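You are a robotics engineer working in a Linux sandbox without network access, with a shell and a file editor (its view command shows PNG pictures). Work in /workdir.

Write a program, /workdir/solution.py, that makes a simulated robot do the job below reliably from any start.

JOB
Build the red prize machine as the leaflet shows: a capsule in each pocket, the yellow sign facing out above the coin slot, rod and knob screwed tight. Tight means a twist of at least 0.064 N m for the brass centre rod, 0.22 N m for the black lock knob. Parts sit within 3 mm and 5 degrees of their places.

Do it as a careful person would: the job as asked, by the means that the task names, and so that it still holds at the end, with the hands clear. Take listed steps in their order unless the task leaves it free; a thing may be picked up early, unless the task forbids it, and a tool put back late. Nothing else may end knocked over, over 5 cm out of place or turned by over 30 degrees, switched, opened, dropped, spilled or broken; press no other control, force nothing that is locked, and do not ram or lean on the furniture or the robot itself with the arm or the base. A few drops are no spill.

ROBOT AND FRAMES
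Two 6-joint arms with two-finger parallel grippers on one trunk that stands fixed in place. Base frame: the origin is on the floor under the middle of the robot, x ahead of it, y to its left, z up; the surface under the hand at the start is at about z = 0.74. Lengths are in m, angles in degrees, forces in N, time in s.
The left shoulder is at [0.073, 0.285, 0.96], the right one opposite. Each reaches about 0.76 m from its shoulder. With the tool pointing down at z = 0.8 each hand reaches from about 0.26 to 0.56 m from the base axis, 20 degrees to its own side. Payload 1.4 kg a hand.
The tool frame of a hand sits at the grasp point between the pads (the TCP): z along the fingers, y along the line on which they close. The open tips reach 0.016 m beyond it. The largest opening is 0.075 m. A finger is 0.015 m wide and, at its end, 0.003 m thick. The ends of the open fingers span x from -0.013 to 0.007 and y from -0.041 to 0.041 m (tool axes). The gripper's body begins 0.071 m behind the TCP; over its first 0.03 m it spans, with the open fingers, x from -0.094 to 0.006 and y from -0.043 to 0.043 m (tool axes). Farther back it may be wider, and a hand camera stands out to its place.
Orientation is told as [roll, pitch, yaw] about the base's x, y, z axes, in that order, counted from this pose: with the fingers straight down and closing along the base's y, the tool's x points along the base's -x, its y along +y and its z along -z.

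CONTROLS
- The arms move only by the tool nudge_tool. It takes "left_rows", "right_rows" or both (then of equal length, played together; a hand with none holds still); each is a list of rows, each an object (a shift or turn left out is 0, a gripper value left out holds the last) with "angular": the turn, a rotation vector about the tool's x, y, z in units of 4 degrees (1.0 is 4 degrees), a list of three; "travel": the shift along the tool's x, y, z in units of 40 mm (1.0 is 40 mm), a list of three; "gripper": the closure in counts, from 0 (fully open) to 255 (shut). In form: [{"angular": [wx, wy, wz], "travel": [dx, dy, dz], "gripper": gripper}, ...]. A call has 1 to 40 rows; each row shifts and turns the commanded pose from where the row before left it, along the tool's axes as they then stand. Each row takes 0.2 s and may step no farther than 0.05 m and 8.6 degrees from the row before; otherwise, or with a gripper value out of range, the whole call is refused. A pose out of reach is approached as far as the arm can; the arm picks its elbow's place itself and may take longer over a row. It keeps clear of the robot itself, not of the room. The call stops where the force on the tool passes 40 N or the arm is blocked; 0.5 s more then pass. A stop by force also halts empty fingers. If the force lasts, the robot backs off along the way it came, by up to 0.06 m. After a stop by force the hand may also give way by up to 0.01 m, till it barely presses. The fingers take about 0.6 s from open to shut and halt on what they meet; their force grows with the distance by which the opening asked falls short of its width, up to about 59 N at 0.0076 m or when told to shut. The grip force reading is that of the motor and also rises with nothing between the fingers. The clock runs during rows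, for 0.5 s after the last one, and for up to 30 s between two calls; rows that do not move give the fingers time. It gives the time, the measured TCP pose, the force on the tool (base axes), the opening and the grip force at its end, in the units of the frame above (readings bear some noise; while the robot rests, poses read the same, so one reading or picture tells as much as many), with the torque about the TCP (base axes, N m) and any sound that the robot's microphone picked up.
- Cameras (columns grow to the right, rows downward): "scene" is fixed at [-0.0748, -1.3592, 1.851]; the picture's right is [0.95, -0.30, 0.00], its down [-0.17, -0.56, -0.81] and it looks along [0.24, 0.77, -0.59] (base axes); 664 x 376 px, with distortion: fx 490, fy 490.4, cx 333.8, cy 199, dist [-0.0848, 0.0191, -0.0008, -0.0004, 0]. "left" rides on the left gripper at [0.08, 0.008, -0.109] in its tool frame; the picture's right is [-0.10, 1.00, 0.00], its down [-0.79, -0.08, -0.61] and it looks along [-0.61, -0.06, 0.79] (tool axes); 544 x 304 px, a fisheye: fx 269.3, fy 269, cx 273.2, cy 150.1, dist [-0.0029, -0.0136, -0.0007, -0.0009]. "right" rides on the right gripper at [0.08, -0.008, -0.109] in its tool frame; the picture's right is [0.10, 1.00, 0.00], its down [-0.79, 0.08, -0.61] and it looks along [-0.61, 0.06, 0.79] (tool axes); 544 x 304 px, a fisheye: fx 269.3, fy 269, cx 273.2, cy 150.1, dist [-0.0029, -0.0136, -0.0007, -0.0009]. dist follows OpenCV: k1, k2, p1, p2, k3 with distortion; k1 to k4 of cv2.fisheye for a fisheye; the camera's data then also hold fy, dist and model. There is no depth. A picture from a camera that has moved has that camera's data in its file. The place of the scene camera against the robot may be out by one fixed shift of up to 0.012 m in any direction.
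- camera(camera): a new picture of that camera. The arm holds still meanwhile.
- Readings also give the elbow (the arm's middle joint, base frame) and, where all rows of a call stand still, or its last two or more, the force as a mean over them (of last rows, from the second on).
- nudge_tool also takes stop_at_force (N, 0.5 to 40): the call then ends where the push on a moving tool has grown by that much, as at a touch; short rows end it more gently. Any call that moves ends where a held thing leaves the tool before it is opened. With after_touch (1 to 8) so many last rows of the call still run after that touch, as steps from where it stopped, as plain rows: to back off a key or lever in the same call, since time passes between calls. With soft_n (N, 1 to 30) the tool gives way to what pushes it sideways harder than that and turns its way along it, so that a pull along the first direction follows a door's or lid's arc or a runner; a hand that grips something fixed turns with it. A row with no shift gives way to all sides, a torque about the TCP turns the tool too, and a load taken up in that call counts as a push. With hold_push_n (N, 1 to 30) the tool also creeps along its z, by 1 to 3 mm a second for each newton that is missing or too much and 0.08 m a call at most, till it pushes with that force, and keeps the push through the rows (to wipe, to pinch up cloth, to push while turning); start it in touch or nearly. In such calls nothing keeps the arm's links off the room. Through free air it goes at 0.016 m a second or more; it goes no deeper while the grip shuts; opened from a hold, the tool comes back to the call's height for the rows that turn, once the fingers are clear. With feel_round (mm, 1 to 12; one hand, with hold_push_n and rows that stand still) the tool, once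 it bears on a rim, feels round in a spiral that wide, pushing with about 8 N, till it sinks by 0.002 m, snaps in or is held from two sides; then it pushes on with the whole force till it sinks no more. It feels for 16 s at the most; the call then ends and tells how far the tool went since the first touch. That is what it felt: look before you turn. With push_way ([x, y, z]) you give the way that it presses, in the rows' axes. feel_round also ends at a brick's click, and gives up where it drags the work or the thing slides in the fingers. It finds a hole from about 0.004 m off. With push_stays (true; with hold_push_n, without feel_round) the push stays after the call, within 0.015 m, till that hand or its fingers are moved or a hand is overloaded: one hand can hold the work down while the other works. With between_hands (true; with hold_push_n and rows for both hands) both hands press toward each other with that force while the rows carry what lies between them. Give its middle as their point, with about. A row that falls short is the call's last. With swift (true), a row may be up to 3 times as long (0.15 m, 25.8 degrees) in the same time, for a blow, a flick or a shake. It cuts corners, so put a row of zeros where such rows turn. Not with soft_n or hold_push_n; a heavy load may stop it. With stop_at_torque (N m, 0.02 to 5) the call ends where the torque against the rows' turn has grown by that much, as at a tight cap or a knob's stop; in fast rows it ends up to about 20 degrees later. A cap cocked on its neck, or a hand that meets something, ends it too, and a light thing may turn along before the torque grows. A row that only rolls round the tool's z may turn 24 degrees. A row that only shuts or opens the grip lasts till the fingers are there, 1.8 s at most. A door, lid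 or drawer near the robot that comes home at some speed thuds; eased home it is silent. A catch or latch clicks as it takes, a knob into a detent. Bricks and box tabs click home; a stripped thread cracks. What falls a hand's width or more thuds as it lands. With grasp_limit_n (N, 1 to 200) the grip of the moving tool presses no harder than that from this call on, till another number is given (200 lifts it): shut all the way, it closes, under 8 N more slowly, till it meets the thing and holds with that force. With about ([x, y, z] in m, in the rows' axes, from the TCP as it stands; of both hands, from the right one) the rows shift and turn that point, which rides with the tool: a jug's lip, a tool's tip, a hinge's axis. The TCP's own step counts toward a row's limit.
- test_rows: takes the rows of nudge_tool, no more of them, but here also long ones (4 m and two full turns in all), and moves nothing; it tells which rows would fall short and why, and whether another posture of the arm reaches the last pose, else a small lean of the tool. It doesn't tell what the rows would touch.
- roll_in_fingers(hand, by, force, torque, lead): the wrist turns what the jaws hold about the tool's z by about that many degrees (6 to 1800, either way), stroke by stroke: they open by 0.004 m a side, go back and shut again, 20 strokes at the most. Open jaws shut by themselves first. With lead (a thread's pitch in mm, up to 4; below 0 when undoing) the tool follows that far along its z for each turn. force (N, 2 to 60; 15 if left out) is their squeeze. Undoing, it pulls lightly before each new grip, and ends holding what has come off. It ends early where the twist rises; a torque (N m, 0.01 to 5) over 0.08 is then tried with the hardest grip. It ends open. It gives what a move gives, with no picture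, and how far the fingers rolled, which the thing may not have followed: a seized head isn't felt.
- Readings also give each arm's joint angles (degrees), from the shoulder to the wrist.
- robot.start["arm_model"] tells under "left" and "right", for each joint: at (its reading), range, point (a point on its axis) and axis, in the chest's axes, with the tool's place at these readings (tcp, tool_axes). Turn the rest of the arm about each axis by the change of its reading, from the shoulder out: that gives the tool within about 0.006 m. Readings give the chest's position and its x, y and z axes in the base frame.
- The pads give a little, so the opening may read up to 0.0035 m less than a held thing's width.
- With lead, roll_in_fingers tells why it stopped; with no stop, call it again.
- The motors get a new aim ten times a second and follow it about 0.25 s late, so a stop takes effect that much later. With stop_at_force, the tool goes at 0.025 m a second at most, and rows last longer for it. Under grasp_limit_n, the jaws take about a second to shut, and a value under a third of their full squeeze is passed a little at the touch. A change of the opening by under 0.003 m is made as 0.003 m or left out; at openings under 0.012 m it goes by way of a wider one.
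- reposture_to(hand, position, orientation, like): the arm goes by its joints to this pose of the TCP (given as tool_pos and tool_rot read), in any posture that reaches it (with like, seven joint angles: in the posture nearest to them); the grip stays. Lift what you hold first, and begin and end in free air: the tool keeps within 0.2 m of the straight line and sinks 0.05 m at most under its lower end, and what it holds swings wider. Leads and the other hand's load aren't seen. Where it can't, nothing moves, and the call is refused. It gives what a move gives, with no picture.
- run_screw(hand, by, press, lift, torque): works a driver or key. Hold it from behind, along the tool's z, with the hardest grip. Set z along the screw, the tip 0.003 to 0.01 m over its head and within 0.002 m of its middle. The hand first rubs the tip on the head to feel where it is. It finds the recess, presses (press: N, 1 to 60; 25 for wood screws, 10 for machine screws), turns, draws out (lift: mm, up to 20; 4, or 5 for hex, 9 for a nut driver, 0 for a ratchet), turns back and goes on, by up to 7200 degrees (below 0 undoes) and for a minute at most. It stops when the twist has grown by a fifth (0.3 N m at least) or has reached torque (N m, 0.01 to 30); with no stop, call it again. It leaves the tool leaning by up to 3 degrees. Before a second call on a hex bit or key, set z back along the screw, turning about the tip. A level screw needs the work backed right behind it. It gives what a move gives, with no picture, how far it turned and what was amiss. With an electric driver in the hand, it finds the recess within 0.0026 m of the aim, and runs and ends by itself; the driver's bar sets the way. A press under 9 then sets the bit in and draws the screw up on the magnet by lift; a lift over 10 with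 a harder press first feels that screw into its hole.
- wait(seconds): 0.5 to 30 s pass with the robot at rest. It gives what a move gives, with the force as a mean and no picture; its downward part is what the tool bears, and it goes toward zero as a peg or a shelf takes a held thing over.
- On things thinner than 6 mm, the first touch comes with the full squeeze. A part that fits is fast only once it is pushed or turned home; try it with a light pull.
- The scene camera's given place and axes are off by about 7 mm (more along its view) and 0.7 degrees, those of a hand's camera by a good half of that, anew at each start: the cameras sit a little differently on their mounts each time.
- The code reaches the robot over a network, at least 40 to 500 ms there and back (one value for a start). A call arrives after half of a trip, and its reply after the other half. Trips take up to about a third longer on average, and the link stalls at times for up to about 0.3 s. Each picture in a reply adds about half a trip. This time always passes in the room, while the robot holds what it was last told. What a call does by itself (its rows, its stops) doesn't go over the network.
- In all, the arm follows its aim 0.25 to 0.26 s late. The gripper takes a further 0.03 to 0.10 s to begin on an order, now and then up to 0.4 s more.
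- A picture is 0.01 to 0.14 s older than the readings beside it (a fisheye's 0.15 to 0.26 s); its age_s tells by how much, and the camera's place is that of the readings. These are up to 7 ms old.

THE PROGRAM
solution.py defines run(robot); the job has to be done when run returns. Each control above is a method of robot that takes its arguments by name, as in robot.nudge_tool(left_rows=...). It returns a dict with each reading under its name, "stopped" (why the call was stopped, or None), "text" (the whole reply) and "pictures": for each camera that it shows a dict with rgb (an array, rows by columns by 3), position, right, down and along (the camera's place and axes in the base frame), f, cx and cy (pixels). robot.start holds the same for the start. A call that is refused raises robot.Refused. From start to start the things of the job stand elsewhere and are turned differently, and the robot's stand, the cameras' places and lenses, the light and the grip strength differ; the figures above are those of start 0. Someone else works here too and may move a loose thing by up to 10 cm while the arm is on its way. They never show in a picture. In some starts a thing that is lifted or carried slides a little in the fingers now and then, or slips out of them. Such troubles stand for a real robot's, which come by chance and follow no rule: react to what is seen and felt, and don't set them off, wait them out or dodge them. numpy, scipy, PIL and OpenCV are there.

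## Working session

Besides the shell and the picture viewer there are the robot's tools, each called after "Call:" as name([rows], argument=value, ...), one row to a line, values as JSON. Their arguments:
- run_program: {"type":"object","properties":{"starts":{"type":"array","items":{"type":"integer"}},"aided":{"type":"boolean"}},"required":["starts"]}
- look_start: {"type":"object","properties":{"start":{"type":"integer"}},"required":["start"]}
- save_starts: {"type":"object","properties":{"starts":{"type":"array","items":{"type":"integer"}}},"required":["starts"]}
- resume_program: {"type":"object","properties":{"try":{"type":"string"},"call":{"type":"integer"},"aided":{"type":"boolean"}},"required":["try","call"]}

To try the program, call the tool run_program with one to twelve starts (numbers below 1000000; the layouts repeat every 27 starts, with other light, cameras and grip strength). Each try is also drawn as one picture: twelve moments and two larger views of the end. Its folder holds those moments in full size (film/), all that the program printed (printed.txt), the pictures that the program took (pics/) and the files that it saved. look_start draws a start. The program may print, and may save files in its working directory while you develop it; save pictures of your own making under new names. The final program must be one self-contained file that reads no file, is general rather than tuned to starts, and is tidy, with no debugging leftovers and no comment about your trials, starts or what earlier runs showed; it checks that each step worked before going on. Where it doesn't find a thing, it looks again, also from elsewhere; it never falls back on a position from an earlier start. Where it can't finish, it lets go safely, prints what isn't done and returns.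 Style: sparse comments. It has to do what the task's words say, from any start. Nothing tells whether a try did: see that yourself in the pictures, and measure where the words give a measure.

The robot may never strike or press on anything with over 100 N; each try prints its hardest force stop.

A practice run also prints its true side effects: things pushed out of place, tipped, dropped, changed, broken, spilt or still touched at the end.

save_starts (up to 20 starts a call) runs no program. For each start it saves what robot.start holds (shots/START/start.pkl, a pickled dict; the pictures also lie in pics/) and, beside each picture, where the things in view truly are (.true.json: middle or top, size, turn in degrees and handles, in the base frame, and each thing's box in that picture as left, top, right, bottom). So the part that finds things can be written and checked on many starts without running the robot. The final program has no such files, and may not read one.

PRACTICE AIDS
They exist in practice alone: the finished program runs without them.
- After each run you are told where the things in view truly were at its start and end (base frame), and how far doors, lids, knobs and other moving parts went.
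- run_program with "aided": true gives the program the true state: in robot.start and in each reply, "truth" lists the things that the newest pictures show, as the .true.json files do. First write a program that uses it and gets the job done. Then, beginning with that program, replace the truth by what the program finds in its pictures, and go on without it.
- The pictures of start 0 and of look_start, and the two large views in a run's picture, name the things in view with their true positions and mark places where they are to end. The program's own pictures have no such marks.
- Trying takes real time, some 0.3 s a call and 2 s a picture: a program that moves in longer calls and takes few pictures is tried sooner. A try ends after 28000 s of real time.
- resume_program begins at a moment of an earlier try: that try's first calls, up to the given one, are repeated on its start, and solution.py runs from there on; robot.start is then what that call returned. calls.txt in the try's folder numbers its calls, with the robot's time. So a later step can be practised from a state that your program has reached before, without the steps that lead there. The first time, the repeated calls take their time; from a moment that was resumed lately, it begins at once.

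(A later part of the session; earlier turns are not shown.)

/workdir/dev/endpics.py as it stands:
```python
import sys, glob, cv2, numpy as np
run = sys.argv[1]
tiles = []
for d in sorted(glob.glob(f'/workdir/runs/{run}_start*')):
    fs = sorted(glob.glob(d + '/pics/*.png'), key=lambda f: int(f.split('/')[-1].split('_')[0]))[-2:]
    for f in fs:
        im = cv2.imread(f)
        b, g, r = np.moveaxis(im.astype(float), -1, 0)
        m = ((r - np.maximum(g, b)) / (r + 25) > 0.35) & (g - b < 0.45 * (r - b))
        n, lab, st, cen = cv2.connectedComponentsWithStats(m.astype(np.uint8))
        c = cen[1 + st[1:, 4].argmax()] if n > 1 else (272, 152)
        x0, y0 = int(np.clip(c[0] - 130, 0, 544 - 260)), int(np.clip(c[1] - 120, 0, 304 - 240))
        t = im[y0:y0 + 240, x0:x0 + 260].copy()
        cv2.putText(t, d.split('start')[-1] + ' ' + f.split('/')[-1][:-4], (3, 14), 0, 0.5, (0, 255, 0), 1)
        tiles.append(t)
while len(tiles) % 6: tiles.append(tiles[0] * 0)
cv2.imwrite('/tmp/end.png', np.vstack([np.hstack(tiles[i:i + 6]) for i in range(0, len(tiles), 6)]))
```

Call:
run_program(starts=[162,163,165,166,168,171,174,175,178,179,181,183])

```text
start 162: the program ran to its end; ended at 2405 s after 907 calls; force stops 0; side effects: none; picture: runs/037_start162/film.png
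truly, at the start (base frame, m): prize machine base middle [0.36, -0.057, 0.791], turned -20.0 degrees; pocket wheel middle [0.53, 0.053, 0.758], turned -73.0 degrees; yellow capsule middle [0.265, 0.257, 0.76], turned -61.0 degrees; yellow capsule middle [0.288, 0.216, 0.76], turned -61.0 degrees; yellow capsule middle [0.311, 0.175, 0.76], turned -61.0 degrees; yellow capsule middle [0.334, 0.134, 0.76], turned -61.0 degrees; corner post middle [0.311, -0.196, 0.807], turned -90.0 degrees; corner post middle [0.311, -0.232, 0.807], turned -90.0 degrees; corner post middle [0.311, -0.268, 0.807], turned -90.0 degrees; corner post middle [0.311, -0.304, 0.807], turned -90.0 degrees; sign pane middle [0.523, -0.191, 0.795], turned -118.0 degrees; plain pane middle [0.554, -0.208, 0.795], turned -118.0 degrees; plain pane middle [0.586, -0.225, 0.795], turned -118.0 degrees; plain pane middle [0.618, -0.242, 0.795], turned -118.0 degrees; prize machine lid middle [0.504, 0.358, 0.754], turned -21.0 degrees; brass centre rod middle [0.311, -0.34, 0.811], turned -90.0 degrees
truly, at the end (base frame, m): prize machine base middle [0.31, -0.039, 0.791], turned -89.0 degrees; pocket wheel middle [0.321, -0.039, 0.85], turned -179.0 degrees; yellow capsule middle [0.32, -0.01, 0.848], turned -88.0 degrees; yellow capsule middle [0.291, -0.038, 0.848], turned -89.0 degrees; yellow capsule middle [0.322, -0.068, 0.848], turned -177.0 degrees; yellow capsule middle [0.351, -0.039, 0.848], turned -119.0 degrees; corner post middle [0.265, -0.096, 0.87], turned -89.0 degrees; corner post middle [0.263, 0.018, 0.87], turned 91.0 degrees; corner post middle [0.379, -0.095, 0.87], turned 0.0 degrees; corner post middle [0.377, 0.019, 0.87], turned 0.0 degrees; sign pane middle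 [0.264, -0.039, 0.882], turned -89.0 degrees; plain pane middle [0.378, -0.038, 0.882], turned -89.0 degrees; plain pane middle [0.32, 0.019, 0.882], turned -180.0 degrees; plain pane middle [0.321, -0.095, 0.882], turned -180.0 degrees; prize machine lid middle [0.321, -0.039, 0.94], turned -89.0 degrees; brass centre rod middle [0.321, -0.038, 0.901], turned 65.0 degrees
The rod resists 0.1 N m after 6.0 turns.
The knob resists 0.3 N m after 6.1 turns.
The prize machine is built.

start 163: the program ran to its end; ended at 2612 s after 929 calls; force stops 0; side effects: none; picture: runs/037_start163/film.png
truly, at the start (base frame, m): prize machine base middle [0.391, -0.11, 0.791], turned 49.0 degrees; pocket wheel middle [0.505, 0.151, 0.758], turned 2.0 degrees; yellow capsule middle [0.323, 0.197, 0.76], turned -85.0 degrees; yellow capsule middle [0.327, 0.15, 0.76], turned -85.0 degrees; yellow capsule middle [0.331, 0.103, 0.76], turned -85.0 degrees; yellow capsule middle [0.336, 0.056, 0.76], turned -85.0 degrees; corner post middle [0.384, -0.274, 0.807], turned -94.0 degrees; corner post middle [0.382, -0.31, 0.807], turned -94.0 degrees; corner post middle [0.379, -0.345, 0.807], turned -94.0 degrees; corner post middle [0.377, -0.381, 0.807], turned -94.0 degrees; sign pane middle [0.56, -0.207, 0.795], turned -117.0 degrees; plain pane middle [0.592, -0.223, 0.795], turned -117.0 degrees; plain pane middle [0.624, -0.24, 0.795], turned -117.0 degrees; plain pane middle [0.657, -0.256, 0.795], turned -117.0 degrees; prize machine lid middle [0.576, 0.305, 0.754], turned -172.0 degrees; brass centre rod middle [0.375, -0.417, 0.811], turned -94.0 degrees
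truly, at the end (base frame, m): prize machine base middle [0.388, -0.088, 0.791], turned 169.0 degrees; pocket wheel middle [0.386, -0.099, 0.85], turned -101.0 degrees; yellow capsule middle [0.358, -0.093, 0.848], turned -161.0 degrees; yellow capsule middle [0.38, -0.127, 0.848], turned -71.0 degrees; yellow capsule middle [0.416, -0.104, 0.848], turned -132.0 degrees; yellow capsule middle [0.393, -0.07, 0.848], turned -100.0 degrees; corner post middle [0.32, -0.145, 0.87], turned -101.0 degrees; corner post middle [0.341, -0.032, 0.87], turned 79.0 degrees; corner post middle [0.432, -0.166, 0.87], turned -11.0 degrees; corner post middle [0.453, -0.053, 0.87], turned -11.0 degrees; sign pane middle [0.397, -0.043, 0.882], turned 169.0 degrees; plain pane middle [0.442, -0.11, 0.882], turned -101.0 degrees; plain pane middle [0.376, -0.155, 0.882], turned 170.0 degrees; plain pane middle [0.331, -0.089, 0.882], turned -101.0 degrees; prize machine lid middle [0.386, -0.1, 0.94], turned 79.0 degrees; brass centre rod middle [0.386, -0.099, 0.901], turned 56.0 degrees
The rod resists 0.1 N m after 6.0 turns.
The knob resists 0.3 N m after 6.1 turns.
The prize machine is built.

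start 165: the program ran to its end; ended at 2756 s after 1009 calls; force stops 0; side effects: none; picture: runs/037_start165/film.png
truly, at the start (base frame, m): prize machine base middle [0.403, -0.092, 0.791], turned -97.0 degrees; pocket wheel middle [0.621, 0.01, 0.758], turned -91.0 degrees; yellow capsule middle [0.456, 0.256, 0.76], turned -106.0 degrees; yellow capsule middle [0.443, 0.211, 0.76], turned -106.0 degrees; yellow capsule middle [0.43, 0.166, 0.76], turned -106.0 degrees; yellow capsule middle [0.417, 0.121, 0.76], turned -106.0 degrees; corner post middle [0.418, -0.243, 0.807], turned -92.0 degrees; corner post middle [0.417, -0.279, 0.807], turned -92.0 degrees; corner post middle [0.416, -0.315, 0.807], turned -92.0 degrees; corner post middle [0.415, -0.351, 0.807], turned -92.0 degrees; sign pane middle [0.6, -0.289, 0.795], turned -119.0 degrees; plain pane middle [0.631, -0.306, 0.795], turned -119.0 degrees; plain pane middle [0.663, -0.324, 0.795], turned -119.0 degrees; plain pane middle [0.694, -0.341, 0.795], turned -119.0 degrees; prize machine lid middle [0.611, 0.263, 0.754], turned 15.0 degrees; brass centre rod middle [0.414, -0.387, 0.811], turned -92.0 degrees
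truly, at the end (base frame, m): prize machine base middle [0.403, -0.092, 0.791], turned -97.0 degrees; pocket wheel middle [0.414, -0.093, 0.85], turned -95.0 degrees; yellow capsule middle [0.413, -0.123, 0.848], turned 116.0 degrees; yellow capsule middle [0.443, -0.095, 0.848], turned 173.0 degrees; yellow capsule middle [0.417, -0.064, 0.848], turned -95.0 degrees; corner post middle [0.351, -0.143, 0.87], turned -96.0 degrees; corner post middle [0.364, -0.03, 0.87], turned 83.0 degrees; corner post middle [0.465, -0.156, 0.87], turned -7.0 degrees; corner post middle [0.477, -0.043, 0.87], turned -7.0 degrees; sign pane middle [0.358, -0.086, 0.882], turned -97.0 degrees; plain pane middle [0.408, -0.15, 0.882], turned 173.0 degrees; plain pane middle [0.421, -0.036, 0.882], turned 173.0 degrees; plain pane middle [0.471, -0.099, 0.882], turned -96.0 degrees; prize machine lid middle [0.415, -0.094, 0.94], turned -6.0 degrees; brass centre rod middle [0.414, -0.093, 0.901], turned 54.0 degrees; black lock knob middle [0.414, -0.093, 0.963], turned 46.0 degrees
The rod resists 0.1 N m after 6.0 turns.
The knob resists 0.3 N m after 6.1 turns.
The prize machine is built.

start 166: the program ran to its end; ended at 2375 s after 894 calls; force stops 0; side effects: none; picture: runs/037_start166/film.png
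truly, at the start (base frame, m): prize machine base middle [0.341, 0.001, 0.791], turned 174.0 degrees; pocket wheel middle [0.578, 0.12, 0.758], turned -56.0 degrees; yellow capsule middle [0.414, 0.301, 0.76], turned -109.0 degrees; yellow capsule middle [0.399, 0.257, 0.76], turned -109.0 degrees; yellow capsule middle [0.383, 0.212, 0.76], turned -109.0 degrees; yellow capsule middle [0.367, 0.168, 0.76], turned -109.0 degrees; corner post middle [0.323, -0.167, 0.807], turned -65.0 degrees; corner post middle [0.338, -0.199, 0.807], turned -65.0 degrees; corner post middle [0.353, -0.232, 0.807], turned -65.0 degrees; corner post middle [0.368, -0.265, 0.807], turned -65.0 degrees; sign pane middle [0.492, -0.233, 0.795], turned -94.0 degrees; plain pane middle [0.528, -0.236, 0.795], turned -94.0 degrees; plain pane middle [0.564, -0.239, 0.795], turned -94.0 degrees; plain pane middle [0.6, -0.242, 0.795], turned -94.0 degrees; prize machine lid middle [0.542, 0.45, 0.754], turned -27.0 degrees; brass centre rod middle [0.383, -0.297, 0.811], turned -65.0 degrees
truly, at the end (base frame, m): prize machine base middle [0.341, 0.001, 0.791], turned 174.0 degrees; pocket wheel middle [0.34, -0.01, 0.85], turned 174.0 degrees; yellow capsule middle [0.343, 0.018, 0.848], turned -126.0 degrees; yellow capsule middle [0.311, -0.007, 0.848], turned -123.0 degrees; yellow capsule middle [0.337, -0.04, 0.848], turned -126.0 degrees; yellow capsule middle [0.37, -0.014, 0.848], turned -96.0 degrees; corner post middle [0.277, -0.06, 0.87], turned -6.0 degrees; corner post middle [0.39, -0.073, 0.87], turned -7.0 degrees; corner post middle [0.29, 0.053, 0.87], turned 84.0 degrees; corner post middle [0.403, 0.04, 0.87], turned 84.0 degrees; sign pane middle [0.346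, 0.046, 0.882], turned 174.0 degrees; plain pane middle [0.396, -0.016, 0.882], turned -96.0 degrees; plain pane middle [0.334, -0.066, 0.882], turned 174.0 degrees; plain pane middle [0.283, -0.004, 0.882], turned -96.0 degrees; prize machine lid middle [0.34, -0.01, 0.94], turned -96.0 degrees; brass centre rod middle [0.34, -0.01, 0.901], turned 92.0 degrees
The rod resists 0.1 N m after 6.0 turns.
The knob resists 0.3 N m after 6.1 turns.
The prize machine is built.

start 168: the program ran to its end; ended at 2296 s after 901 calls; force stops 0; side effects: none; picture: runs/037_start168/film.png
truly, at the start (base frame, m): prize machine base middle [0.427, -0.046, 0.791], turned -175.0 degrees; pocket wheel middle [0.598, -0.034, 0.758], turned -171.0 degrees; yellow capsule middle [0.372, 0.234, 0.76], turned -110.0 degrees; yellow capsule middle [0.356, 0.189, 0.76], turned -110.0 degrees; yellow capsule middle [0.339, 0.145, 0.76], turned -110.0 degrees; yellow capsule middle [0.323, 0.101, 0.76], turned -110.0 degrees; corner post middle [0.324, -0.203, 0.807], turned -56.0 degrees; corner post middle [0.344, -0.233, 0.807], turned -56.0 degrees; corner post middle [0.364, -0.263, 0.807], turned -56.0 degrees; corner post middle [0.385, -0.293, 0.807], turned -56.0 degrees; sign pane middle [0.61, -0.222, 0.795], turned -116.0 degrees; plain pane middle [0.642, -0.238, 0.795], turned -116.0 degrees; plain pane middle [0.674, -0.254, 0.795], turned -116.0 degrees; plain pane middle [0.706, -0.27, 0.795], turned -116.0 degrees; prize machine lid middle [0.548, 0.36, 0.754], turned 140.0 degrees; brass centre rod middle [0.405, -0.323, 0.811], turned -56.0 degrees
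truly, at the end (base frame, m): prize machine base middle [0.377, -0.047, 0.791], turned 173.0 degrees; pocket wheel middle [0.375, -0.059, 0.85], turned -97.0 degrees; yellow capsule middle [0.372, -0.088, 0.848], turned -96.0 degrees; yellow capsule middle [0.405, -0.061, 0.848], turned 172.0 degrees; yellow capsule middle [0.345, -0.054, 0.848], turned -129.0 degrees; yellow capsule middle [0.378, -0.03, 0.848], turned -152.0 degrees; corner post middle [0.312, -0.108, 0.87], turned -6.0 degrees; corner post middle [0.325, 0.005, 0.87], turned 84.0 degrees; corner post middle [0.425, -0.121, 0.87], turned -6.0 degrees; corner post middle [0.438, -0.008, 0.87], turned -6.0 degrees; sign pane middle [0.382, -0.002, 0.882], turned 173.0 degrees; plain pane middle [0.369, -0.115, 0.882], turned 173.0 degrees; plain pane middle [0.319, -0.051, 0.882], turned -97.0 degrees; plain pane middle [0.432, -0.065, 0.882], turned -96.0 degrees; prize machine lid middle [0.375, -0.059, 0.94], turned 83.0 degrees; brass centre rod middle [0.375, -0.058, 0.901], turned 87.0 degrees
The rod resists 0.1 N m after 6.0 turns.
The knob resists 0.3 N m after 6.1 turns.
The prize machine is built.

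start 171: the program ran to its end; ended at 2202 s after 908 calls; force stops 0; side effects: none; picture: runs/037_start171/film.png
truly, at the start (base frame, m): prize machine base middle [0.426, -0.018, 0.791], turned 56.0 degrees; pocket wheel middle [0.564, 0.162, 0.758], turned -78.0 degrees; yellow capsule middle [0.377, 0.309, 0.76], turned -106.0 degrees; yellow capsule middle [0.364, 0.264, 0.76], turned -106.0 degrees; yellow capsule middle [0.351, 0.219, 0.76], turned -106.0 degrees; yellow capsule middle [0.338, 0.173, 0.76], turned -106.0 degrees; corner post middle [0.299, -0.176, 0.807], turned -87.0 degrees; corner post middle [0.301, -0.212, 0.807], turned -87.0 degrees; corner post middle [0.303, -0.248, 0.807], turned -87.0 degrees; corner post middle [0.304, -0.284, 0.807], turned -87.0 degrees; sign pane middle [0.412, -0.265, 0.795], turned -117.0 degrees; plain pane middle [0.444, -0.281, 0.795], turned -117.0 degrees; plain pane middle [0.476, -0.297, 0.795], turned -117.0 degrees; plain pane middle [0.508, -0.314, 0.795], turned -117.0 degrees; prize machine lid middle [0.541, 0.319, 0.754], turned 169.0 degrees; brass centre rod middle [0.306, -0.32, 0.811], turned -87.0 degrees
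truly, at the end (base frame, m): prize machine base middle [0.361, -0.024, 0.791], turned 176.0 degrees; pocket wheel middle [0.36, -0.034, 0.85], turned -94.0 degrees; yellow capsule middle [0.361, -0.004, 0.848], turned -123.0 degrees; yellow capsule middle [0.331, -0.031, 0.848], turned -124.0 degrees; yellow capsule middle [0.358, -0.064, 0.848], turned -93.0 degrees; yellow capsule middle [0.39, -0.037, 0.848], turned 179.0 degrees; corner post middle [0.3, -0.088, 0.87], turned -93.0 degrees; corner post middle [0.308, 0.026, 0.87], turned 86.0 degrees; corner post middle [0.414, -0.095, 0.87], turned -4.0 degrees; corner post middle [0.421, 0.018, 0.87], turned -4.0 degrees; sign pane middle [0.364, 0.023, 0.882], turned 176.0 degrees; plain pane middle [0.417, -0.039, 0.882], turned -94.0 degrees; plain pane middle [0.303, -0.031, 0.882], turned -94.0 degrees; plain pane middle [0.356, -0.091, 0.882], turned 176.0 degrees; prize machine lid middle [0.361, -0.035, 0.94], turned 86.0 degrees; brass centre rod middle [0.361, -0.035, 0.901], turned 91.0 degrees
The rod resists 0.1 N m after 6.0 turns.
The knob resists 0.3 N m after 6.2 turns.
The prize machine is built.

start 174: the program ran to its end; ended at 2700 s after 1102 calls; force stops 0; side effects: none; picture: runs/037_start174/film.png
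truly, at the start (base frame, m): prize machine base middle [0.703, -0.1, 0.791], turned 89.0 degrees; pocket wheel middle [0.49, -0.103, 0.758], turned -31.0 degrees; yellow capsule middle [0.508, 0.185, 0.76], turned -78.0 degrees; yellow capsule middle [0.518, 0.139, 0.76], turned -78.0 degrees; yellow capsule middle [0.528, 0.093, 0.76], turned -78.0 degrees; yellow capsule middle [0.538, 0.047, 0.76], turned -78.0 degrees; corner post middle [0.486, -0.227, 0.807], turned -99.0 degrees; corner post middle [0.481, -0.263, 0.807], turned -99.0 degrees; corner post middle [0.475, -0.298, 0.807], turned -99.0 degrees; corner post middle [0.47, -0.334, 0.807], turned -99.0 degrees; sign pane middle [0.664, -0.292, 0.795], turned -85.0 degrees; plain pane middle [0.7, -0.289, 0.795], turned -85.0 degrees; plain pane middle [0.736, -0.286, 0.795], turned -85.0 degrees; plain pane middle [0.772, -0.284, 0.795], turned -85.0 degrees; prize machine lid middle [0.7, 0.235, 0.754], turned -31.0 degrees; brass centre rod middle [0.464, -0.369, 0.811], turned -99.0 degrees
truly, at the end (base frame, m): prize machine base middle [0.513, -0.117, 0.791], turned 79.0 degrees; pocket wheel middle [0.502, -0.115, 0.85], turned -11.0 degrees; yellow capsule middle [0.497, -0.144, 0.848], turned -67.0 degrees; yellow capsule middle [0.473, -0.109, 0.848], turned -132.0 degrees; yellow capsule middle [0.508, -0.086, 0.848], turned -43.0 degrees; yellow capsule middle [0.532, -0.121, 0.848], turned -132.0 degrees; corner post middle [0.435, -0.16, 0.87], turned -101.0 degrees; corner post middle [0.457, -0.048, 0.87], turned -101.0 degrees; corner post middle [0.547, -0.181, 0.87], turned -11.0 degrees; corner post middle [0.569, -0.069, 0.87], turned 169.0 degrees; sign pane middle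 [0.559, -0.125, 0.882], turned 79.0 degrees; plain pane middle [0.513, -0.058, 0.882], turned -11.0 degrees; plain pane middle [0.446, -0.104, 0.882], turned 79.0 degrees; plain pane middle [0.491, -0.17, 0.882], turned -11.0 degrees; prize machine lid middle [0.502, -0.115, 0.94], turned -101.0 degrees; brass centre rod middle [0.502, -0.115, 0.901], turned 52.0 degrees
The rod resists 0.1 N m after 6.0 turns.
The knob resists 0.3 N m after 6.1 turns.
The prize machine is built.

start 175: the program ran to its end; ended at 2491 s after 955 calls; force stops 0; side effects: none; picture: runs/037_start175/film.png
truly, at the start (base frame, m): prize machine base middle [0.564, -0.097, 0.791], turned 86.0 degrees; pocket wheel middle [0.588, 0.111, 0.758], turned 147.0 degrees; yellow capsule middle [0.389, 0.192, 0.76], turned -61.0 degrees; yellow capsule middle [0.412, 0.151, 0.76], turned -61.0 degrees; yellow capsule middle [0.434, 0.11, 0.76], turned -61.0 degrees; yellow capsule middle [0.457, 0.069, 0.76], turned -61.0 degrees; corner post middle [0.46, -0.234, 0.807], turned -90.0 degrees; corner post middle [0.46, -0.27, 0.807], turned -90.0 degrees; corner post middle [0.46, -0.306, 0.807], turned -90.0 degrees; corner post middle [0.46, -0.342, 0.807], turned -90.0 degrees; sign pane middle [0.649, -0.301, 0.795], turned -70.0 degrees; plain pane middle [0.683, -0.289, 0.795], turned -70.0 degrees; plain pane middle [0.717, -0.277, 0.795], turned -70.0 degrees; plain pane middle [0.751, -0.265, 0.795], turned -70.0 degrees; prize machine lid middle [0.494, 0.402, 0.754], turned 87.0 degrees; brass centre rod middle [0.459, -0.378, 0.811], turned -90.0 degrees
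truly, at the end (base frame, m): prize machine base middle [0.434, -0.1, 0.791], turned 86.0 degrees; pocket wheel middle [0.423, -0.099, 0.85], turned 85.0 degrees; yellow capsule middle [0.393, -0.096, 0.848], turned -126.0 degrees; yellow capsule middle [0.419, -0.129, 0.848], turned 179.0 degrees; yellow capsule middle [0.425, -0.07, 0.848], turned -5.0 degrees; yellow capsule middle [0.452, -0.102, 0.848], turned -122.0 degrees; corner post middle [0.362, -0.151, 0.87], turned -94.0 degrees; corner post middle [0.371, -0.038, 0.87], turned -94.0 degrees; corner post middle [0.475, -0.16, 0.87], turned -4.0 degrees; corner post middle [0.485, -0.047, 0.87], turned -4.0 degrees; sign pane middle [0.48, -0.103, 0.882], turned 85.0 degrees; plain pane middle [0.366, -0.094, 0.882], turned 86.0 degrees; plain pane middle [0.418, -0.156, 0.882], turned -5.0 degrees; plain pane middle [0.427, -0.042, 0.882], turned -4.0 degrees; prize machine lid middle [0.423, -0.1, 0.94], turned -4.0 degrees; brass centre rod middle [0.423, -0.099, 0.901], turned 62.0 degrees
The rod resists 0.1 N m after 6.0 turns.
The knob resists 0.3 N m after 6.2 turns.
The prize machine is built.

start 178: the program ran to its end; ended at 2890 s after 1246 calls; force stops 0; side effects: none; picture: runs/037_start178/film.png
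truly, at the start (base frame, m): prize machine base middle [0.497, -0.112, 0.791], turned -83.0 degrees; pocket wheel middle [0.448, 0.123, 0.758], turned 32.0 degrees; yellow capsule middle [0.282, 0.155, 0.76], turned -107.0 degrees; yellow capsule middle [0.268, 0.11, 0.76], turned -107.0 degrees; yellow capsule middle [0.254, 0.065, 0.76], turned -107.0 degrees; yellow capsule middle [0.24, 0.02, 0.76], turned -107.0 degrees; corner post middle [0.35, -0.154, 0.807], turned -117.0 degrees; corner post middle [0.333, -0.186, 0.807], turned -117.0 degrees; corner post middle [0.317, -0.218, 0.807], turned -117.0 degrees; corner post middle [0.3, -0.25, 0.807], turned -117.0 degrees; sign pane middle [0.512, -0.31, 0.795], turned -73.0 degrees; plain pane middle [0.546, -0.3, 0.795], turned -73.0 degrees; plain pane middle [0.581, -0.289, 0.795], turned -73.0 degrees; plain pane middle [0.615, -0.279, 0.795], turned -73.0 degrees; prize machine lid middle [0.495, 0.288, 0.754], turned -84.0 degrees; brass centre rod middle [0.284, -0.282, 0.811], turned -117.0 degrees
truly, at the end (base frame, m): prize machine base middle [0.39, -0.028, 0.791], turned 76.0 degrees; pocket wheel middle [0.379, -0.025, 0.85], turned -14.0 degrees; yellow capsule middle [0.371, -0.054, 0.848], turned -103.0 degrees; yellow capsule middle [0.351, -0.018, 0.848], turned -99.0 degrees; yellow capsule middle [0.385, 0.004, 0.848], turned -103.0 degrees; yellow capsule middle [0.408, -0.033, 0.848], turned -134.0 degrees; corner post middle [0.31, -0.067, 0.87], turned -104.0 degrees; corner post middle [0.42, -0.095, 0.87], turned -104.0 degrees; corner post middle [0.338, 0.043, 0.87], turned -104.0 degrees; corner post middle [0.448, 0.015, 0.87], turned -104.0 degrees; sign pane middle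 [0.434, -0.04, 0.882], turned 75.0 degrees; plain pane middle [0.393, 0.029, 0.882], turned -14.0 degrees; plain pane middle [0.364, -0.081, 0.882], turned -14.0 degrees; plain pane middle [0.324, -0.012, 0.882], turned 75.0 degrees; prize machine lid middle [0.38, -0.026, 0.94], turned 166.0 degrees; brass centre rod middle [0.379, -0.026, 0.901], turned 49.0 degrees
The rod resists 0.1 N m after 6.0 turns.
The knob resists 0.3 N m after 6.2 turns.
The prize machine is built.

start 179: the program ran to its end; ended at 294 s after 139 calls; force stops 0; side effects: none; picture: runs/037_start179/film.png
truly, at the start (base frame, m): prize machine base middle [0.441, -0.103, 0.791], turned 166.0 degrees; pocket wheel middle [0.539, 0.078, 0.758], turned -32.0 degrees; yellow capsule middle [0.397, 0.206, 0.76], turned -81.0 degrees; yellow capsule middle [0.404, 0.16, 0.76], turned -81.0 degrees; yellow capsule middle [0.411, 0.113, 0.76], turned -81.0 degrees; yellow capsule middle [0.418, 0.067, 0.76], turned -81.0 degrees; corner post middle [0.408, -0.304, 0.807], turned -78.0 degrees; corner post middle [0.416, -0.339, 0.807], turned -78.0 degrees; corner post middle [0.423, -0.374, 0.807], turned -78.0 degrees; corner post middle [0.431, -0.41, 0.807], turned -78.0 degrees; sign pane middle [0.602, -0.276, 0.795], turned -93.0 degrees; plain pane middle [0.638, -0.278, 0.795], turned -93.0 degrees; plain pane middle [0.674, -0.281, 0.795], turned -93.0 degrees; plain pane middle [0.709, -0.283, 0.795], turned -93.0 degrees; prize machine lid middle [0.597, 0.284, 0.754], turned -107.0 degrees; brass centre rod middle [0.438, -0.445, 0.811], turned -78.0 degrees
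truly, at the end (base frame, m): prize machine base middle [0.395, -0.064, 0.791], turned 74.0 degrees; pocket wheel middle [0.539, 0.078, 0.758], turned -32.0 degrees; yellow capsule middle [0.397, 0.206, 0.76], turned -81.0 degrees; yellow capsule middle [0.404, 0.16, 0.76], turned -81.0 degrees; yellow capsule middle [0.411, 0.113, 0.76], turned -81.0 degrees; yellow capsule middle [0.418, 0.067, 0.76], turned -81.0 degrees; corner post middle [0.408, -0.304, 0.807], turned -78.0 degrees; corner post middle [0.416, -0.339, 0.807], turned -78.0 degrees; corner post middle [0.423, -0.374, 0.807], turned -78.0 degrees; corner post middle [0.431, -0.41, 0.807], turned -78.0 degrees; sign pane middle [0.602, -0.276, 0.795], turned -93.0 degrees; plain pane middle [0.638, -0.278, 0.795], turned -93.0 degrees; plain pane middle [0.674, -0.281, 0.795], turned -93.0 degrees; plain pane middle [0.709, -0.283, 0.795], turned -93.0 degrees; prize machine lid middle [0.597, 0.284, 0.754], turned -107.0 degrees; brass centre rod middle [0.438, -0.445, 0.811], turned -78.0 degrees
Stopped: the left hand got no good look at the base. Not done: wheel, capsules, rod, posts, panes, lid, knob.

start 181: the program ran to its end; ended at 315 s after 139 calls; force stops 0; side effects: none; picture: runs/037_start181/film.png
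truly, at the start (base frame, m): prize machine base middle [0.465, -0.042, 0.791], turned 97.0 degrees; pocket wheel middle [0.536, 0.115, 0.758], turned -160.0 degrees; yellow capsule middle [0.392, 0.305, 0.76], turned -125.0 degrees; yellow capsule middle [0.364, 0.267, 0.76], turned -125.0 degrees; yellow capsule middle [0.337, 0.229, 0.76], turned -125.0 degrees; yellow capsule middle [0.31, 0.191, 0.76], turned -125.0 degrees; corner post middle [0.304, -0.194, 0.807], turned -74.0 degrees; corner post middle [0.314, -0.229, 0.807], turned -74.0 degrees; corner post middle [0.325, -0.263, 0.807], turned -74.0 degrees; corner post middle [0.335, -0.298, 0.807], turned -74.0 degrees; sign pane middle [0.454, -0.238, 0.795], turned -109.0 degrees; plain pane middle [0.489, -0.25, 0.795], turned -109.0 degrees; plain pane middle [0.523, -0.261, 0.795], turned -109.0 degrees; plain pane middle [0.557, -0.273, 0.795], turned -109.0 degrees; prize machine lid middle [0.555, 0.338, 0.754], turned -14.0 degrees; brass centre rod middle [0.345, -0.333, 0.811], turned -74.0 degrees
truly, at the end (base frame, m): prize machine base middle [0.441, -0.014, 0.791], turned 177.0 degrees; pocket wheel middle [0.536, 0.115, 0.758], turned -160.0 degrees; yellow capsule middle [0.392, 0.305, 0.76], turned -125.0 degrees; yellow capsule middle [0.364, 0.267, 0.76], turned -125.0 degrees; yellow capsule middle [0.337, 0.229, 0.76], turned -125.0 degrees; yellow capsule middle [0.31, 0.191, 0.76], turned -125.0 degrees; corner post middle [0.304, -0.194, 0.807], turned -74.0 degrees; corner post middle [0.314, -0.229, 0.807], turned -74.0 degrees; corner post middle [0.325, -0.263, 0.807], turned -74.0 degrees; corner post middle [0.335, -0.298, 0.807], turned -74.0 degrees; sign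 pane middle [0.454, -0.238, 0.795], turned -109.0 degrees; plain pane middle [0.489, -0.25, 0.795], turned -109.0 degrees; plain pane middle [0.523, -0.261, 0.795], turned -109.0 degrees; plain pane middle [0.557, -0.273, 0.795], turned -109.0 degrees; prize machine lid middle [0.555, 0.338, 0.754], turned -14.0 degrees; brass centre rod middle [0.345, -0.333, 0.811], turned -74.0 degrees
Stopped: the left hand got no good look at the base. Not done: wheel, capsules, rod, posts, panes, lid, knob.

start 183: the program ran to its end; ended at 2728 s after 1086 calls; force stops 0; side effects: none; picture: runs/037_start183/film.png
truly, at the start (base frame, m): prize machine base middle [0.53, 0.026, 0.791], turned -172.0 degrees; pocket wheel middle [0.529, 0.202, 0.758], turned 44.0 degrees; yellow capsule middle [0.305, 0.232, 0.76], turned -70.0 degrees; yellow capsule middle [0.322, 0.188, 0.76], turned -70.0 degrees; yellow capsule middle [0.338, 0.144, 0.76], turned -70.0 degrees; yellow capsule middle [0.354, 0.1, 0.76], turned -70.0 degrees; corner post middle [0.294, -0.014, 0.807], turned -55.0 degrees; corner post middle [0.314, -0.044, 0.807], turned -55.0 degrees; corner post middle [0.335, -0.073, 0.807], turned -55.0 degrees; corner post middle [0.355, -0.103, 0.807], turned -55.0 degrees; sign pane middle [0.475, -0.225, 0.795], turned -76.0 degrees; plain pane middle [0.51, -0.217, 0.795], turned -76.0 degrees; plain pane middle [0.545, -0.208, 0.795], turned -76.0 degrees; plain pane middle [0.58, -0.2, 0.795], turned -76.0 degrees; prize machine lid middle [0.501, 0.482, 0.754], turned -148.0 degrees; brass centre rod middle [0.376, -0.132, 0.811], turned -55.0 degrees
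truly, at the end (base frame, m): prize machine base middle [0.495, -0.026, 0.791], turned 168.0 degrees; pocket wheel middle [0.492, -0.037, 0.85], turned -12.0 degrees; yellow capsule middle [0.521, -0.043, 0.848], turned -160.0 degrees; yellow capsule middle [0.498, -0.008, 0.848], turned -71.0 degrees; yellow capsule middle [0.484, -0.066, 0.848], turned -42.0 degrees; yellow capsule middle [0.463, -0.031, 0.848], turned -71.0 degrees; corner post middle [0.425, -0.081, 0.87], turned -102.0 degrees; corner post middle [0.448, 0.031, 0.87], turned -12.0 degrees; corner post middle [0.537, -0.104, 0.87], turned 168.0 degrees; corner post middle [0.56, 0.007, 0.87], turned -12.0 degrees; sign pane middle [0.504, 0.019, 0.882], turned 168.0 degrees; plain pane middle [0.548, -0.049, 0.882], turned -102.0 degrees; plain pane middle [0.437, -0.025, 0.882], turned -102.0 degrees; plain pane middle [0.48, -0.093, 0.882], turned 168.0 degrees; prize machine lid middle [0.493, -0.038, 0.94], turned 78.0 degrees; brass centre rod middle [0.492, -0.037, 0.901], turned -99.0 degrees
The rod resists 0.1 N m after 6.0 turns.
The knob resists 0.3 N m after 6.1 turns.
The prize machine is built.
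```

```bash
cd /workdir; for s in 179 181; do ls runs/037_start$s/pics/*.png | sed 's/.*\///' | tr '\n' ' '; echo; tail -50 runs/037_start$s/calls.txt | awk '{printf "%s:%s ", $1, substr($4,1,3)}'; echo; done; cat > dev/lastpics.py <<'EOF'
import sys, glob, cv2, numpy as np
d, a, b = sys.argv[1], int(sys.argv[2]), int(sys.argv[3])
fs = sorted(glob.glob(f'/workdir/runs/{d}/pics/*.png'), key=lambda f: int(f.split('/')[-1].split('_')[0]))[a:b or None]
tiles = []
for f in fs:
    t = cv2.resize(cv2.imread(f), (384, 215), interpolation=cv2.INTER_AREA)
    cv2.putText(t, f.split('/')[-1][:-4], (30, 14), 0, 0.5, (0, 255, 0), 1); tiles.append(t)
while len(tiles) % 4: tiles.append(tiles[0] * 0)
cv2.imwrite(sys.argv[4], np.vstack([np.hstack(tiles[i:i + 4]) for i in range(0, len(tiles), 4)]))
EOF
python3 dev/lastpics.py 037_start179 -16 0 /tmp/a.png; python3 dev/lastpics.py 037_start181 -12 0 /tmp/b.png
```

```text
000_left.png 000_right.png 000_scene.png 004_right.png 008_left.png 012_right.png 014_right.png 017_right.png 021_right.png 025_right.png 028_right.png 031_right.png 034_right.png 037_right.png 041_left.png 044_left.png 047_left.png 049_left.png 051_left.png 054_left.png 056_left.png 059_left.png 062_left.png 064_left.png 067_left.png 069_left.png 071_left.png 075_right.png 077_right.png 080_right.png 083_right.png 087_right.png 141_right.png 143_right.png 146_right.png 150_right.png 153_left.png 156_left.png 158_left.png 160_left.png 162_left.png 164_left.png 
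90:nud 91:nud 92:nud 93:nud 94:nud 95:nud 96:nud 97:nud 98:nud 99:nud 100:nud 101:nud 102:nud 103:nud 104:nud 105:nud 106:nud 107:nud 108:nud 109:nud 110:nud 111:nud 112:nud 113:nud 114:cam 115:nud 116:cam 117:nud 118:cam 119:nud 120:nud 121:cam 122:nud 123:nud 124:cam 125:nud 126:cam 127:nud 128:cam 129:nud 130:cam 131:nud 132:cam 133:nud 134:cam 135:nud 136:nud 137:nud 138:nud 139:nud 
000_left.png 000_right.png 000_scene.png 004_right.png 006_right.png 009_right.png 013_right.png 016_right.png 018_right.png 021_right.png 024_right.png 027_right.png 032_left.png 034_left.png 037_left.png 039_left.png 043_left.png 046_left.png 049_left.png 053_left.png 055_left.png 058_left.png 060_left.png 064_right.png 066_right.png 069_right.png 072_right.png 076_right.png 117_right.png 119_right.png 122_right.png 125_right.png 128_right.png 130_right.png 132_right.png 134_right.png 136_right.png 138_right.png 140_right.png 144_left.png 146_left.png 148_left.png 150_left.png 152_left.png 155_left.png 157_left.png 159_left.png 161_left.png 163_left.png 
90:nud 91:nud 92:cam 93:nud 94:cam 95:nud 96:cam 97:nud 98:nud 99:cam 100:nud 101:cam 102:nud 103:cam 104:nud 105:cam 106:nud 107:cam 108:nud 109:cam 110:nud 111:cam 112:nud 113:cam 114:nud 115:nud 116:cam 117:nud 118:cam 119:nud 120:cam 121:nud 122:cam 123:nud 124:cam 125:nud 126:cam 127:nud 128:cam 129:nud 130:cam 131:nud 132:cam 133:nud 134:cam 135:nud 136:nud 137:nud 138:nud 139:nud 
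```

View /tmp/a.png

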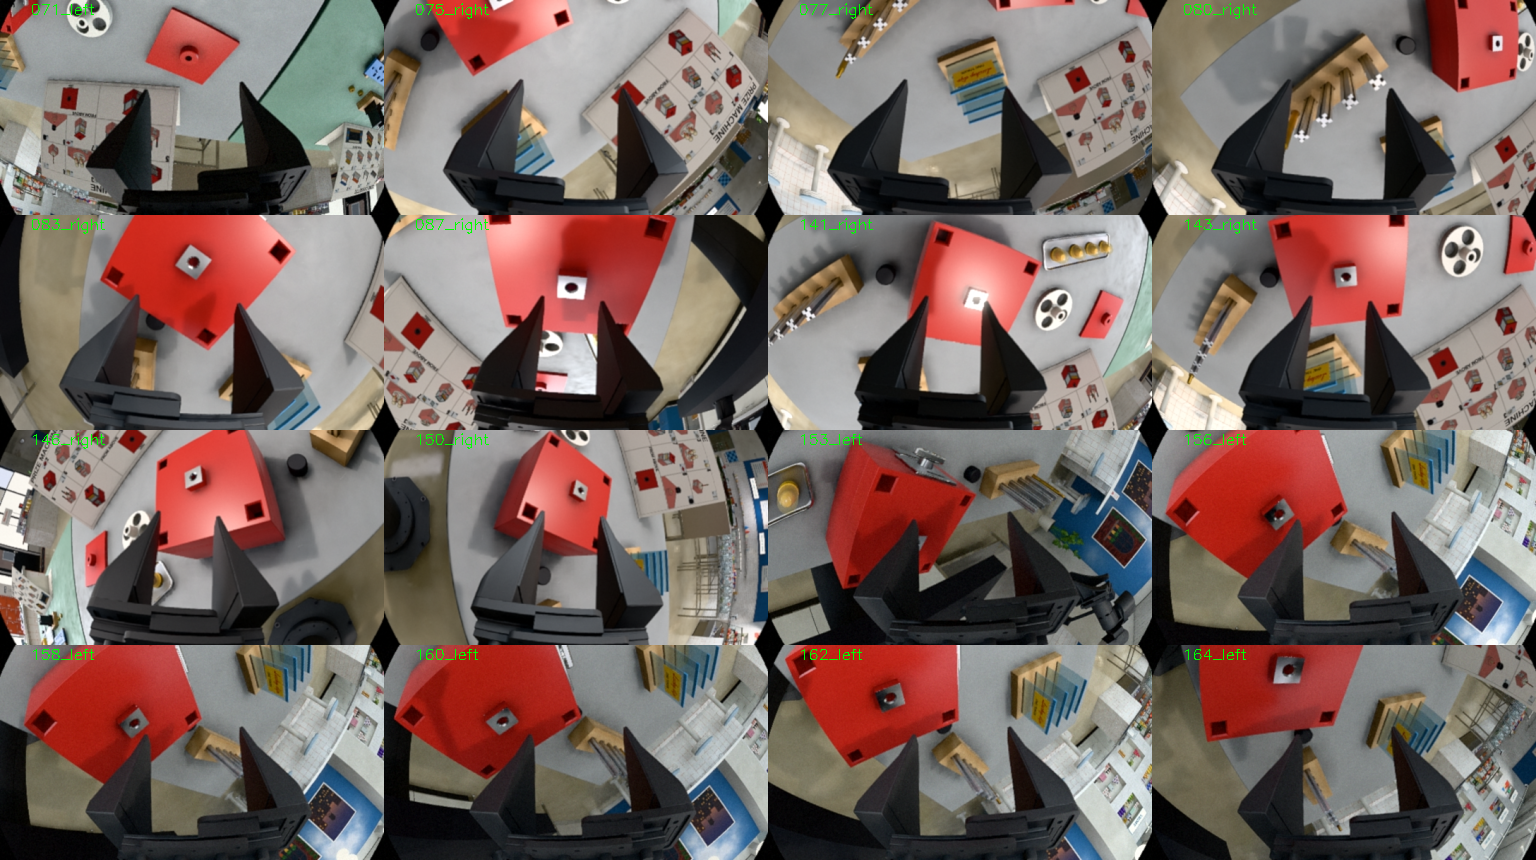

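View /tmp/b.png

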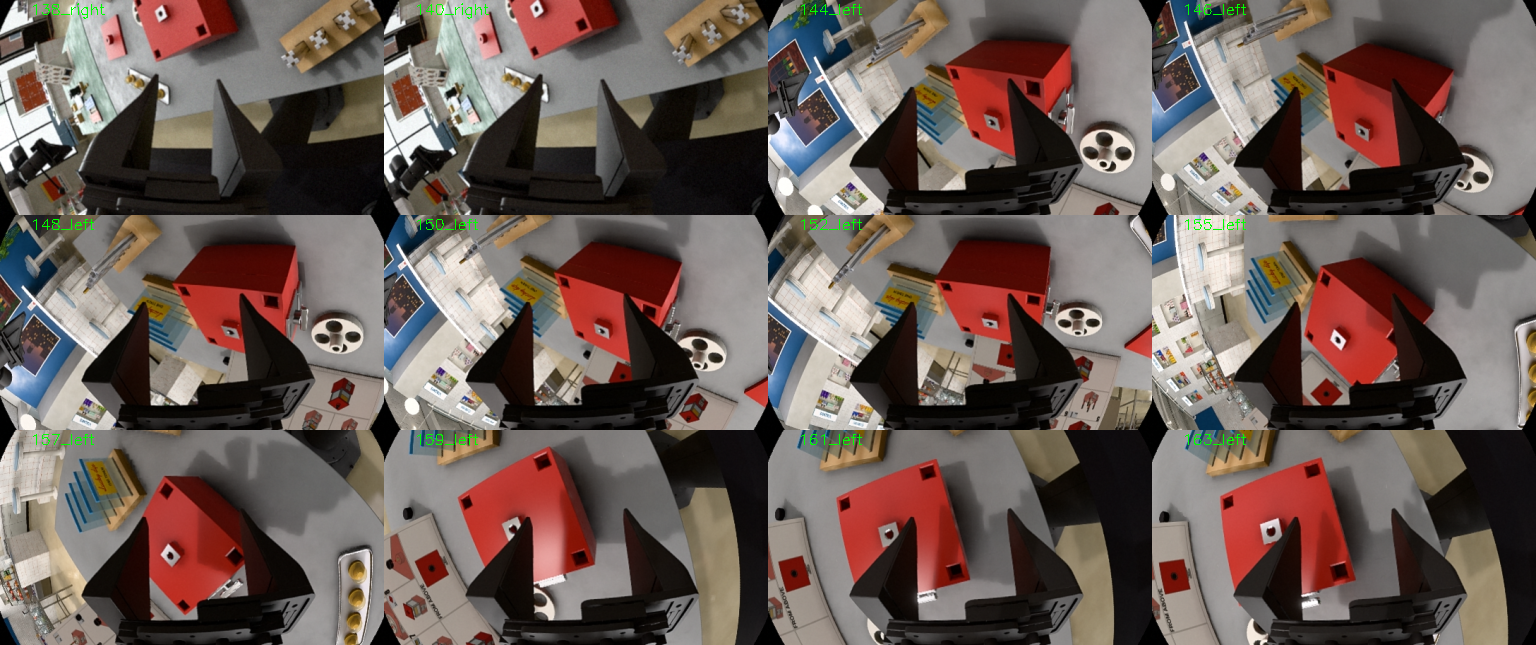

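```bash
cd /workdir && ls runs/037_start179/film runs/037_start181/film | tr '\n' ' '; grep -n "camera" runs/037_start179/calls.txt | tail -11 | awk '{printf "%s ", $2}'; echo; grep "camera" runs/037_start181/calls.txt | tail -22 | awk '{printf "%s ", $2}'; python3 - <<'EOF'
import cv2, glob, numpy as np
rows = []
for s in (179, 181):
    fs = sorted(glob.glob(f'/workdir/runs/037_start{s}/film/*.png'))[-4:]
    ts = []
    for f in fs:
        t = cv2.resize(cv2.imread(f)[130:310, 220:420], None, fx=1.8, fy=1.8, interpolation=cv2.INTER_CUBIC)
        cv2.putText(t, f'{s} ' + f.split('/')[-1], (3, 16), 0, 0.55, (0, 160, 0), 2); ts.append(t)
    rows.append(np.hstack(ts))
cv2.imwrite('/tmp/a.png', np.vstack(rows))
EOF
```

```text
runs/037_start179/film: 00_0s.png 01_22s.png 02_47s.png 03_70s.png 04_89s.png 05_116s.png 06_133s.png 07_158s.png 08_188s.png 09_221s.png 10_262s.png 11_294s.png  runs/037_start181/film: 00_0s.png 01_23s.png 02_45s.png 03_61s.png 04_83s.png 05_110s.png 06_136s.png 07_166s.png 08_198s.png 09_224s.png 10_279s.png 11_315s.png 171.8 240.7 245.8 252.9 263.3 274.0 276.8 278.2 279.8 281.6 283.6 
166.2 224.5 229.4 238.8 250.7 259.9 262.2 264.1 266.4 268.5 270.8 272.7 283.5 285.6 288.4 290.5 292.6 295.7 298.0 301.0 303.1 305.0 
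```

View /tmp/a.png

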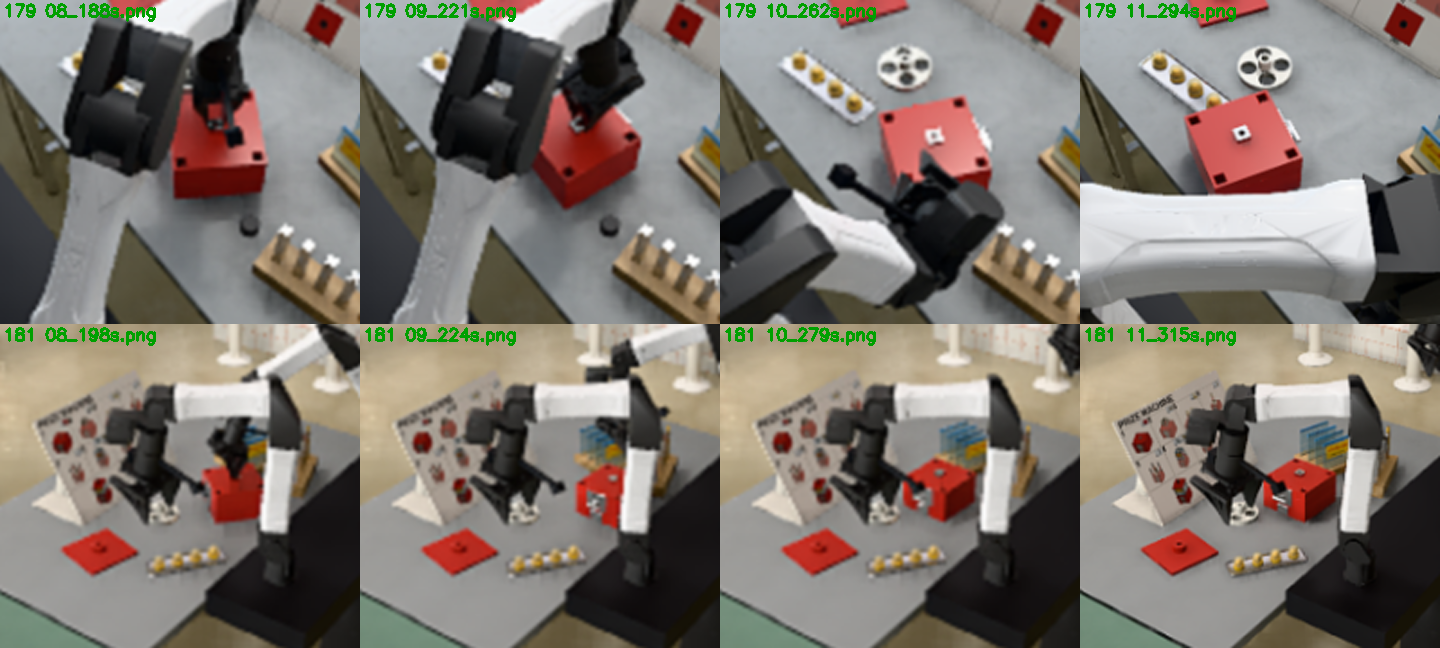

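```bash
cd /workdir && python3 dev/endpics.py 037; ls runs/037_start165/pics/*.png | sed 's/.*\///;s/.png//' | sort -n | awk 'NR>55 && NR<=110 {printf "%d:%s ", NR-1, $0}'; python3 dev/lastpics.py 037_start165 80 88 /tmp/a.png
```

```text
55:168_right 56:172_left 57:173_right 58:178_left 59:180_right 60:187_left 61:188_right 62:192_left 63:196_left 64:204_right 65:205_left 66:206_right 67:213_left 68:214_right 69:217_left 70:218_right 71:223_left 72:224_right 73:230_left 74:231_right 75:235_left 76:238_left 77:248_right 78:249_left 79:250_right 80:256_left 81:257_right 82:260_left 83:261_right 84:267_left 85:268_right 86:271_left 87:275_left 88:283_right 89:284_left 90:285_right 91:291_left 92:292_right 93:297_left 94:298_right 95:303_left 96:304_right 97:308_left 98:309_right 99:314_left 100:315_right 101:320_left 102:321_right 103:327_left 104:328_right 105:332_left 106:335_left 107:342_right 108:343_left 109:344_right 
```

View /tmp/a.png

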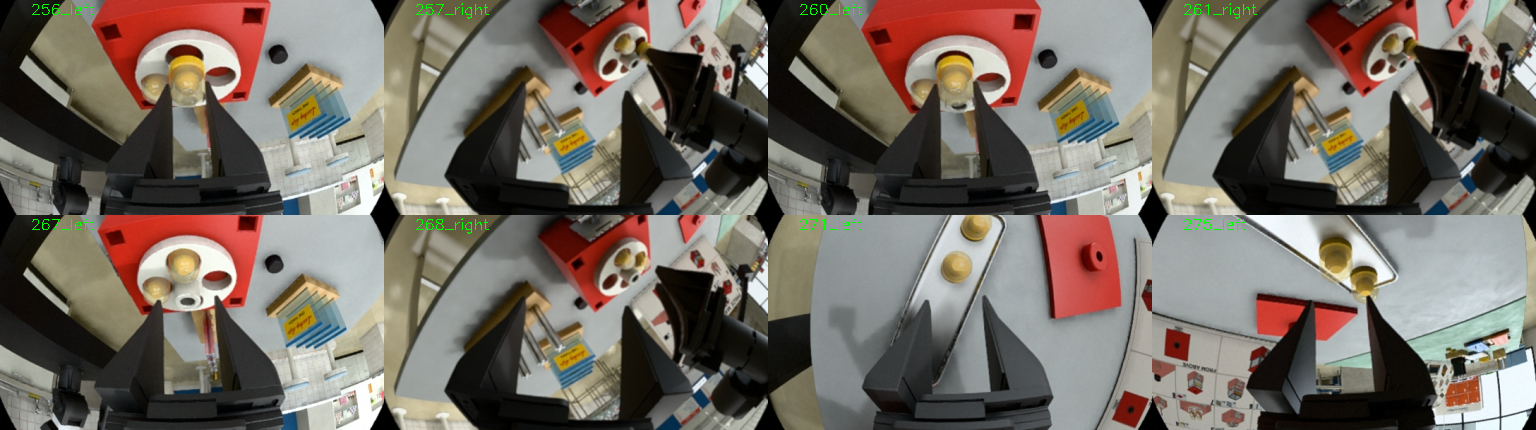

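```bash
cd /workdir && python3 - <<'EOF'
import glob, cv2, numpy as np
fs = sorted(glob.glob('/workdir/runs/037_start165/pics/*.png'), key=lambda f: int(f.split('/')[-1].split('_')[0]))
ts = []
for f in (fs[140], fs[-27], fs[-26]):
    t = cv2.imread(f)[:, 30:510].copy(); cv2.putText(t, f.split('/')[-1], (20, 16), 0, 0.55, (0, 255, 0), 1); ts.append(t)
cv2.imwrite('/tmp/a.png', np.hstack(ts))
im = cv2.imread('/tmp/end.png'); cv2.imwrite('/tmp/end.png', cv2.resize(im, None, fx=0.7, fy=0.7, interpolation=cv2.INTER_AREA))
EOF
```

```text
(no output)
```

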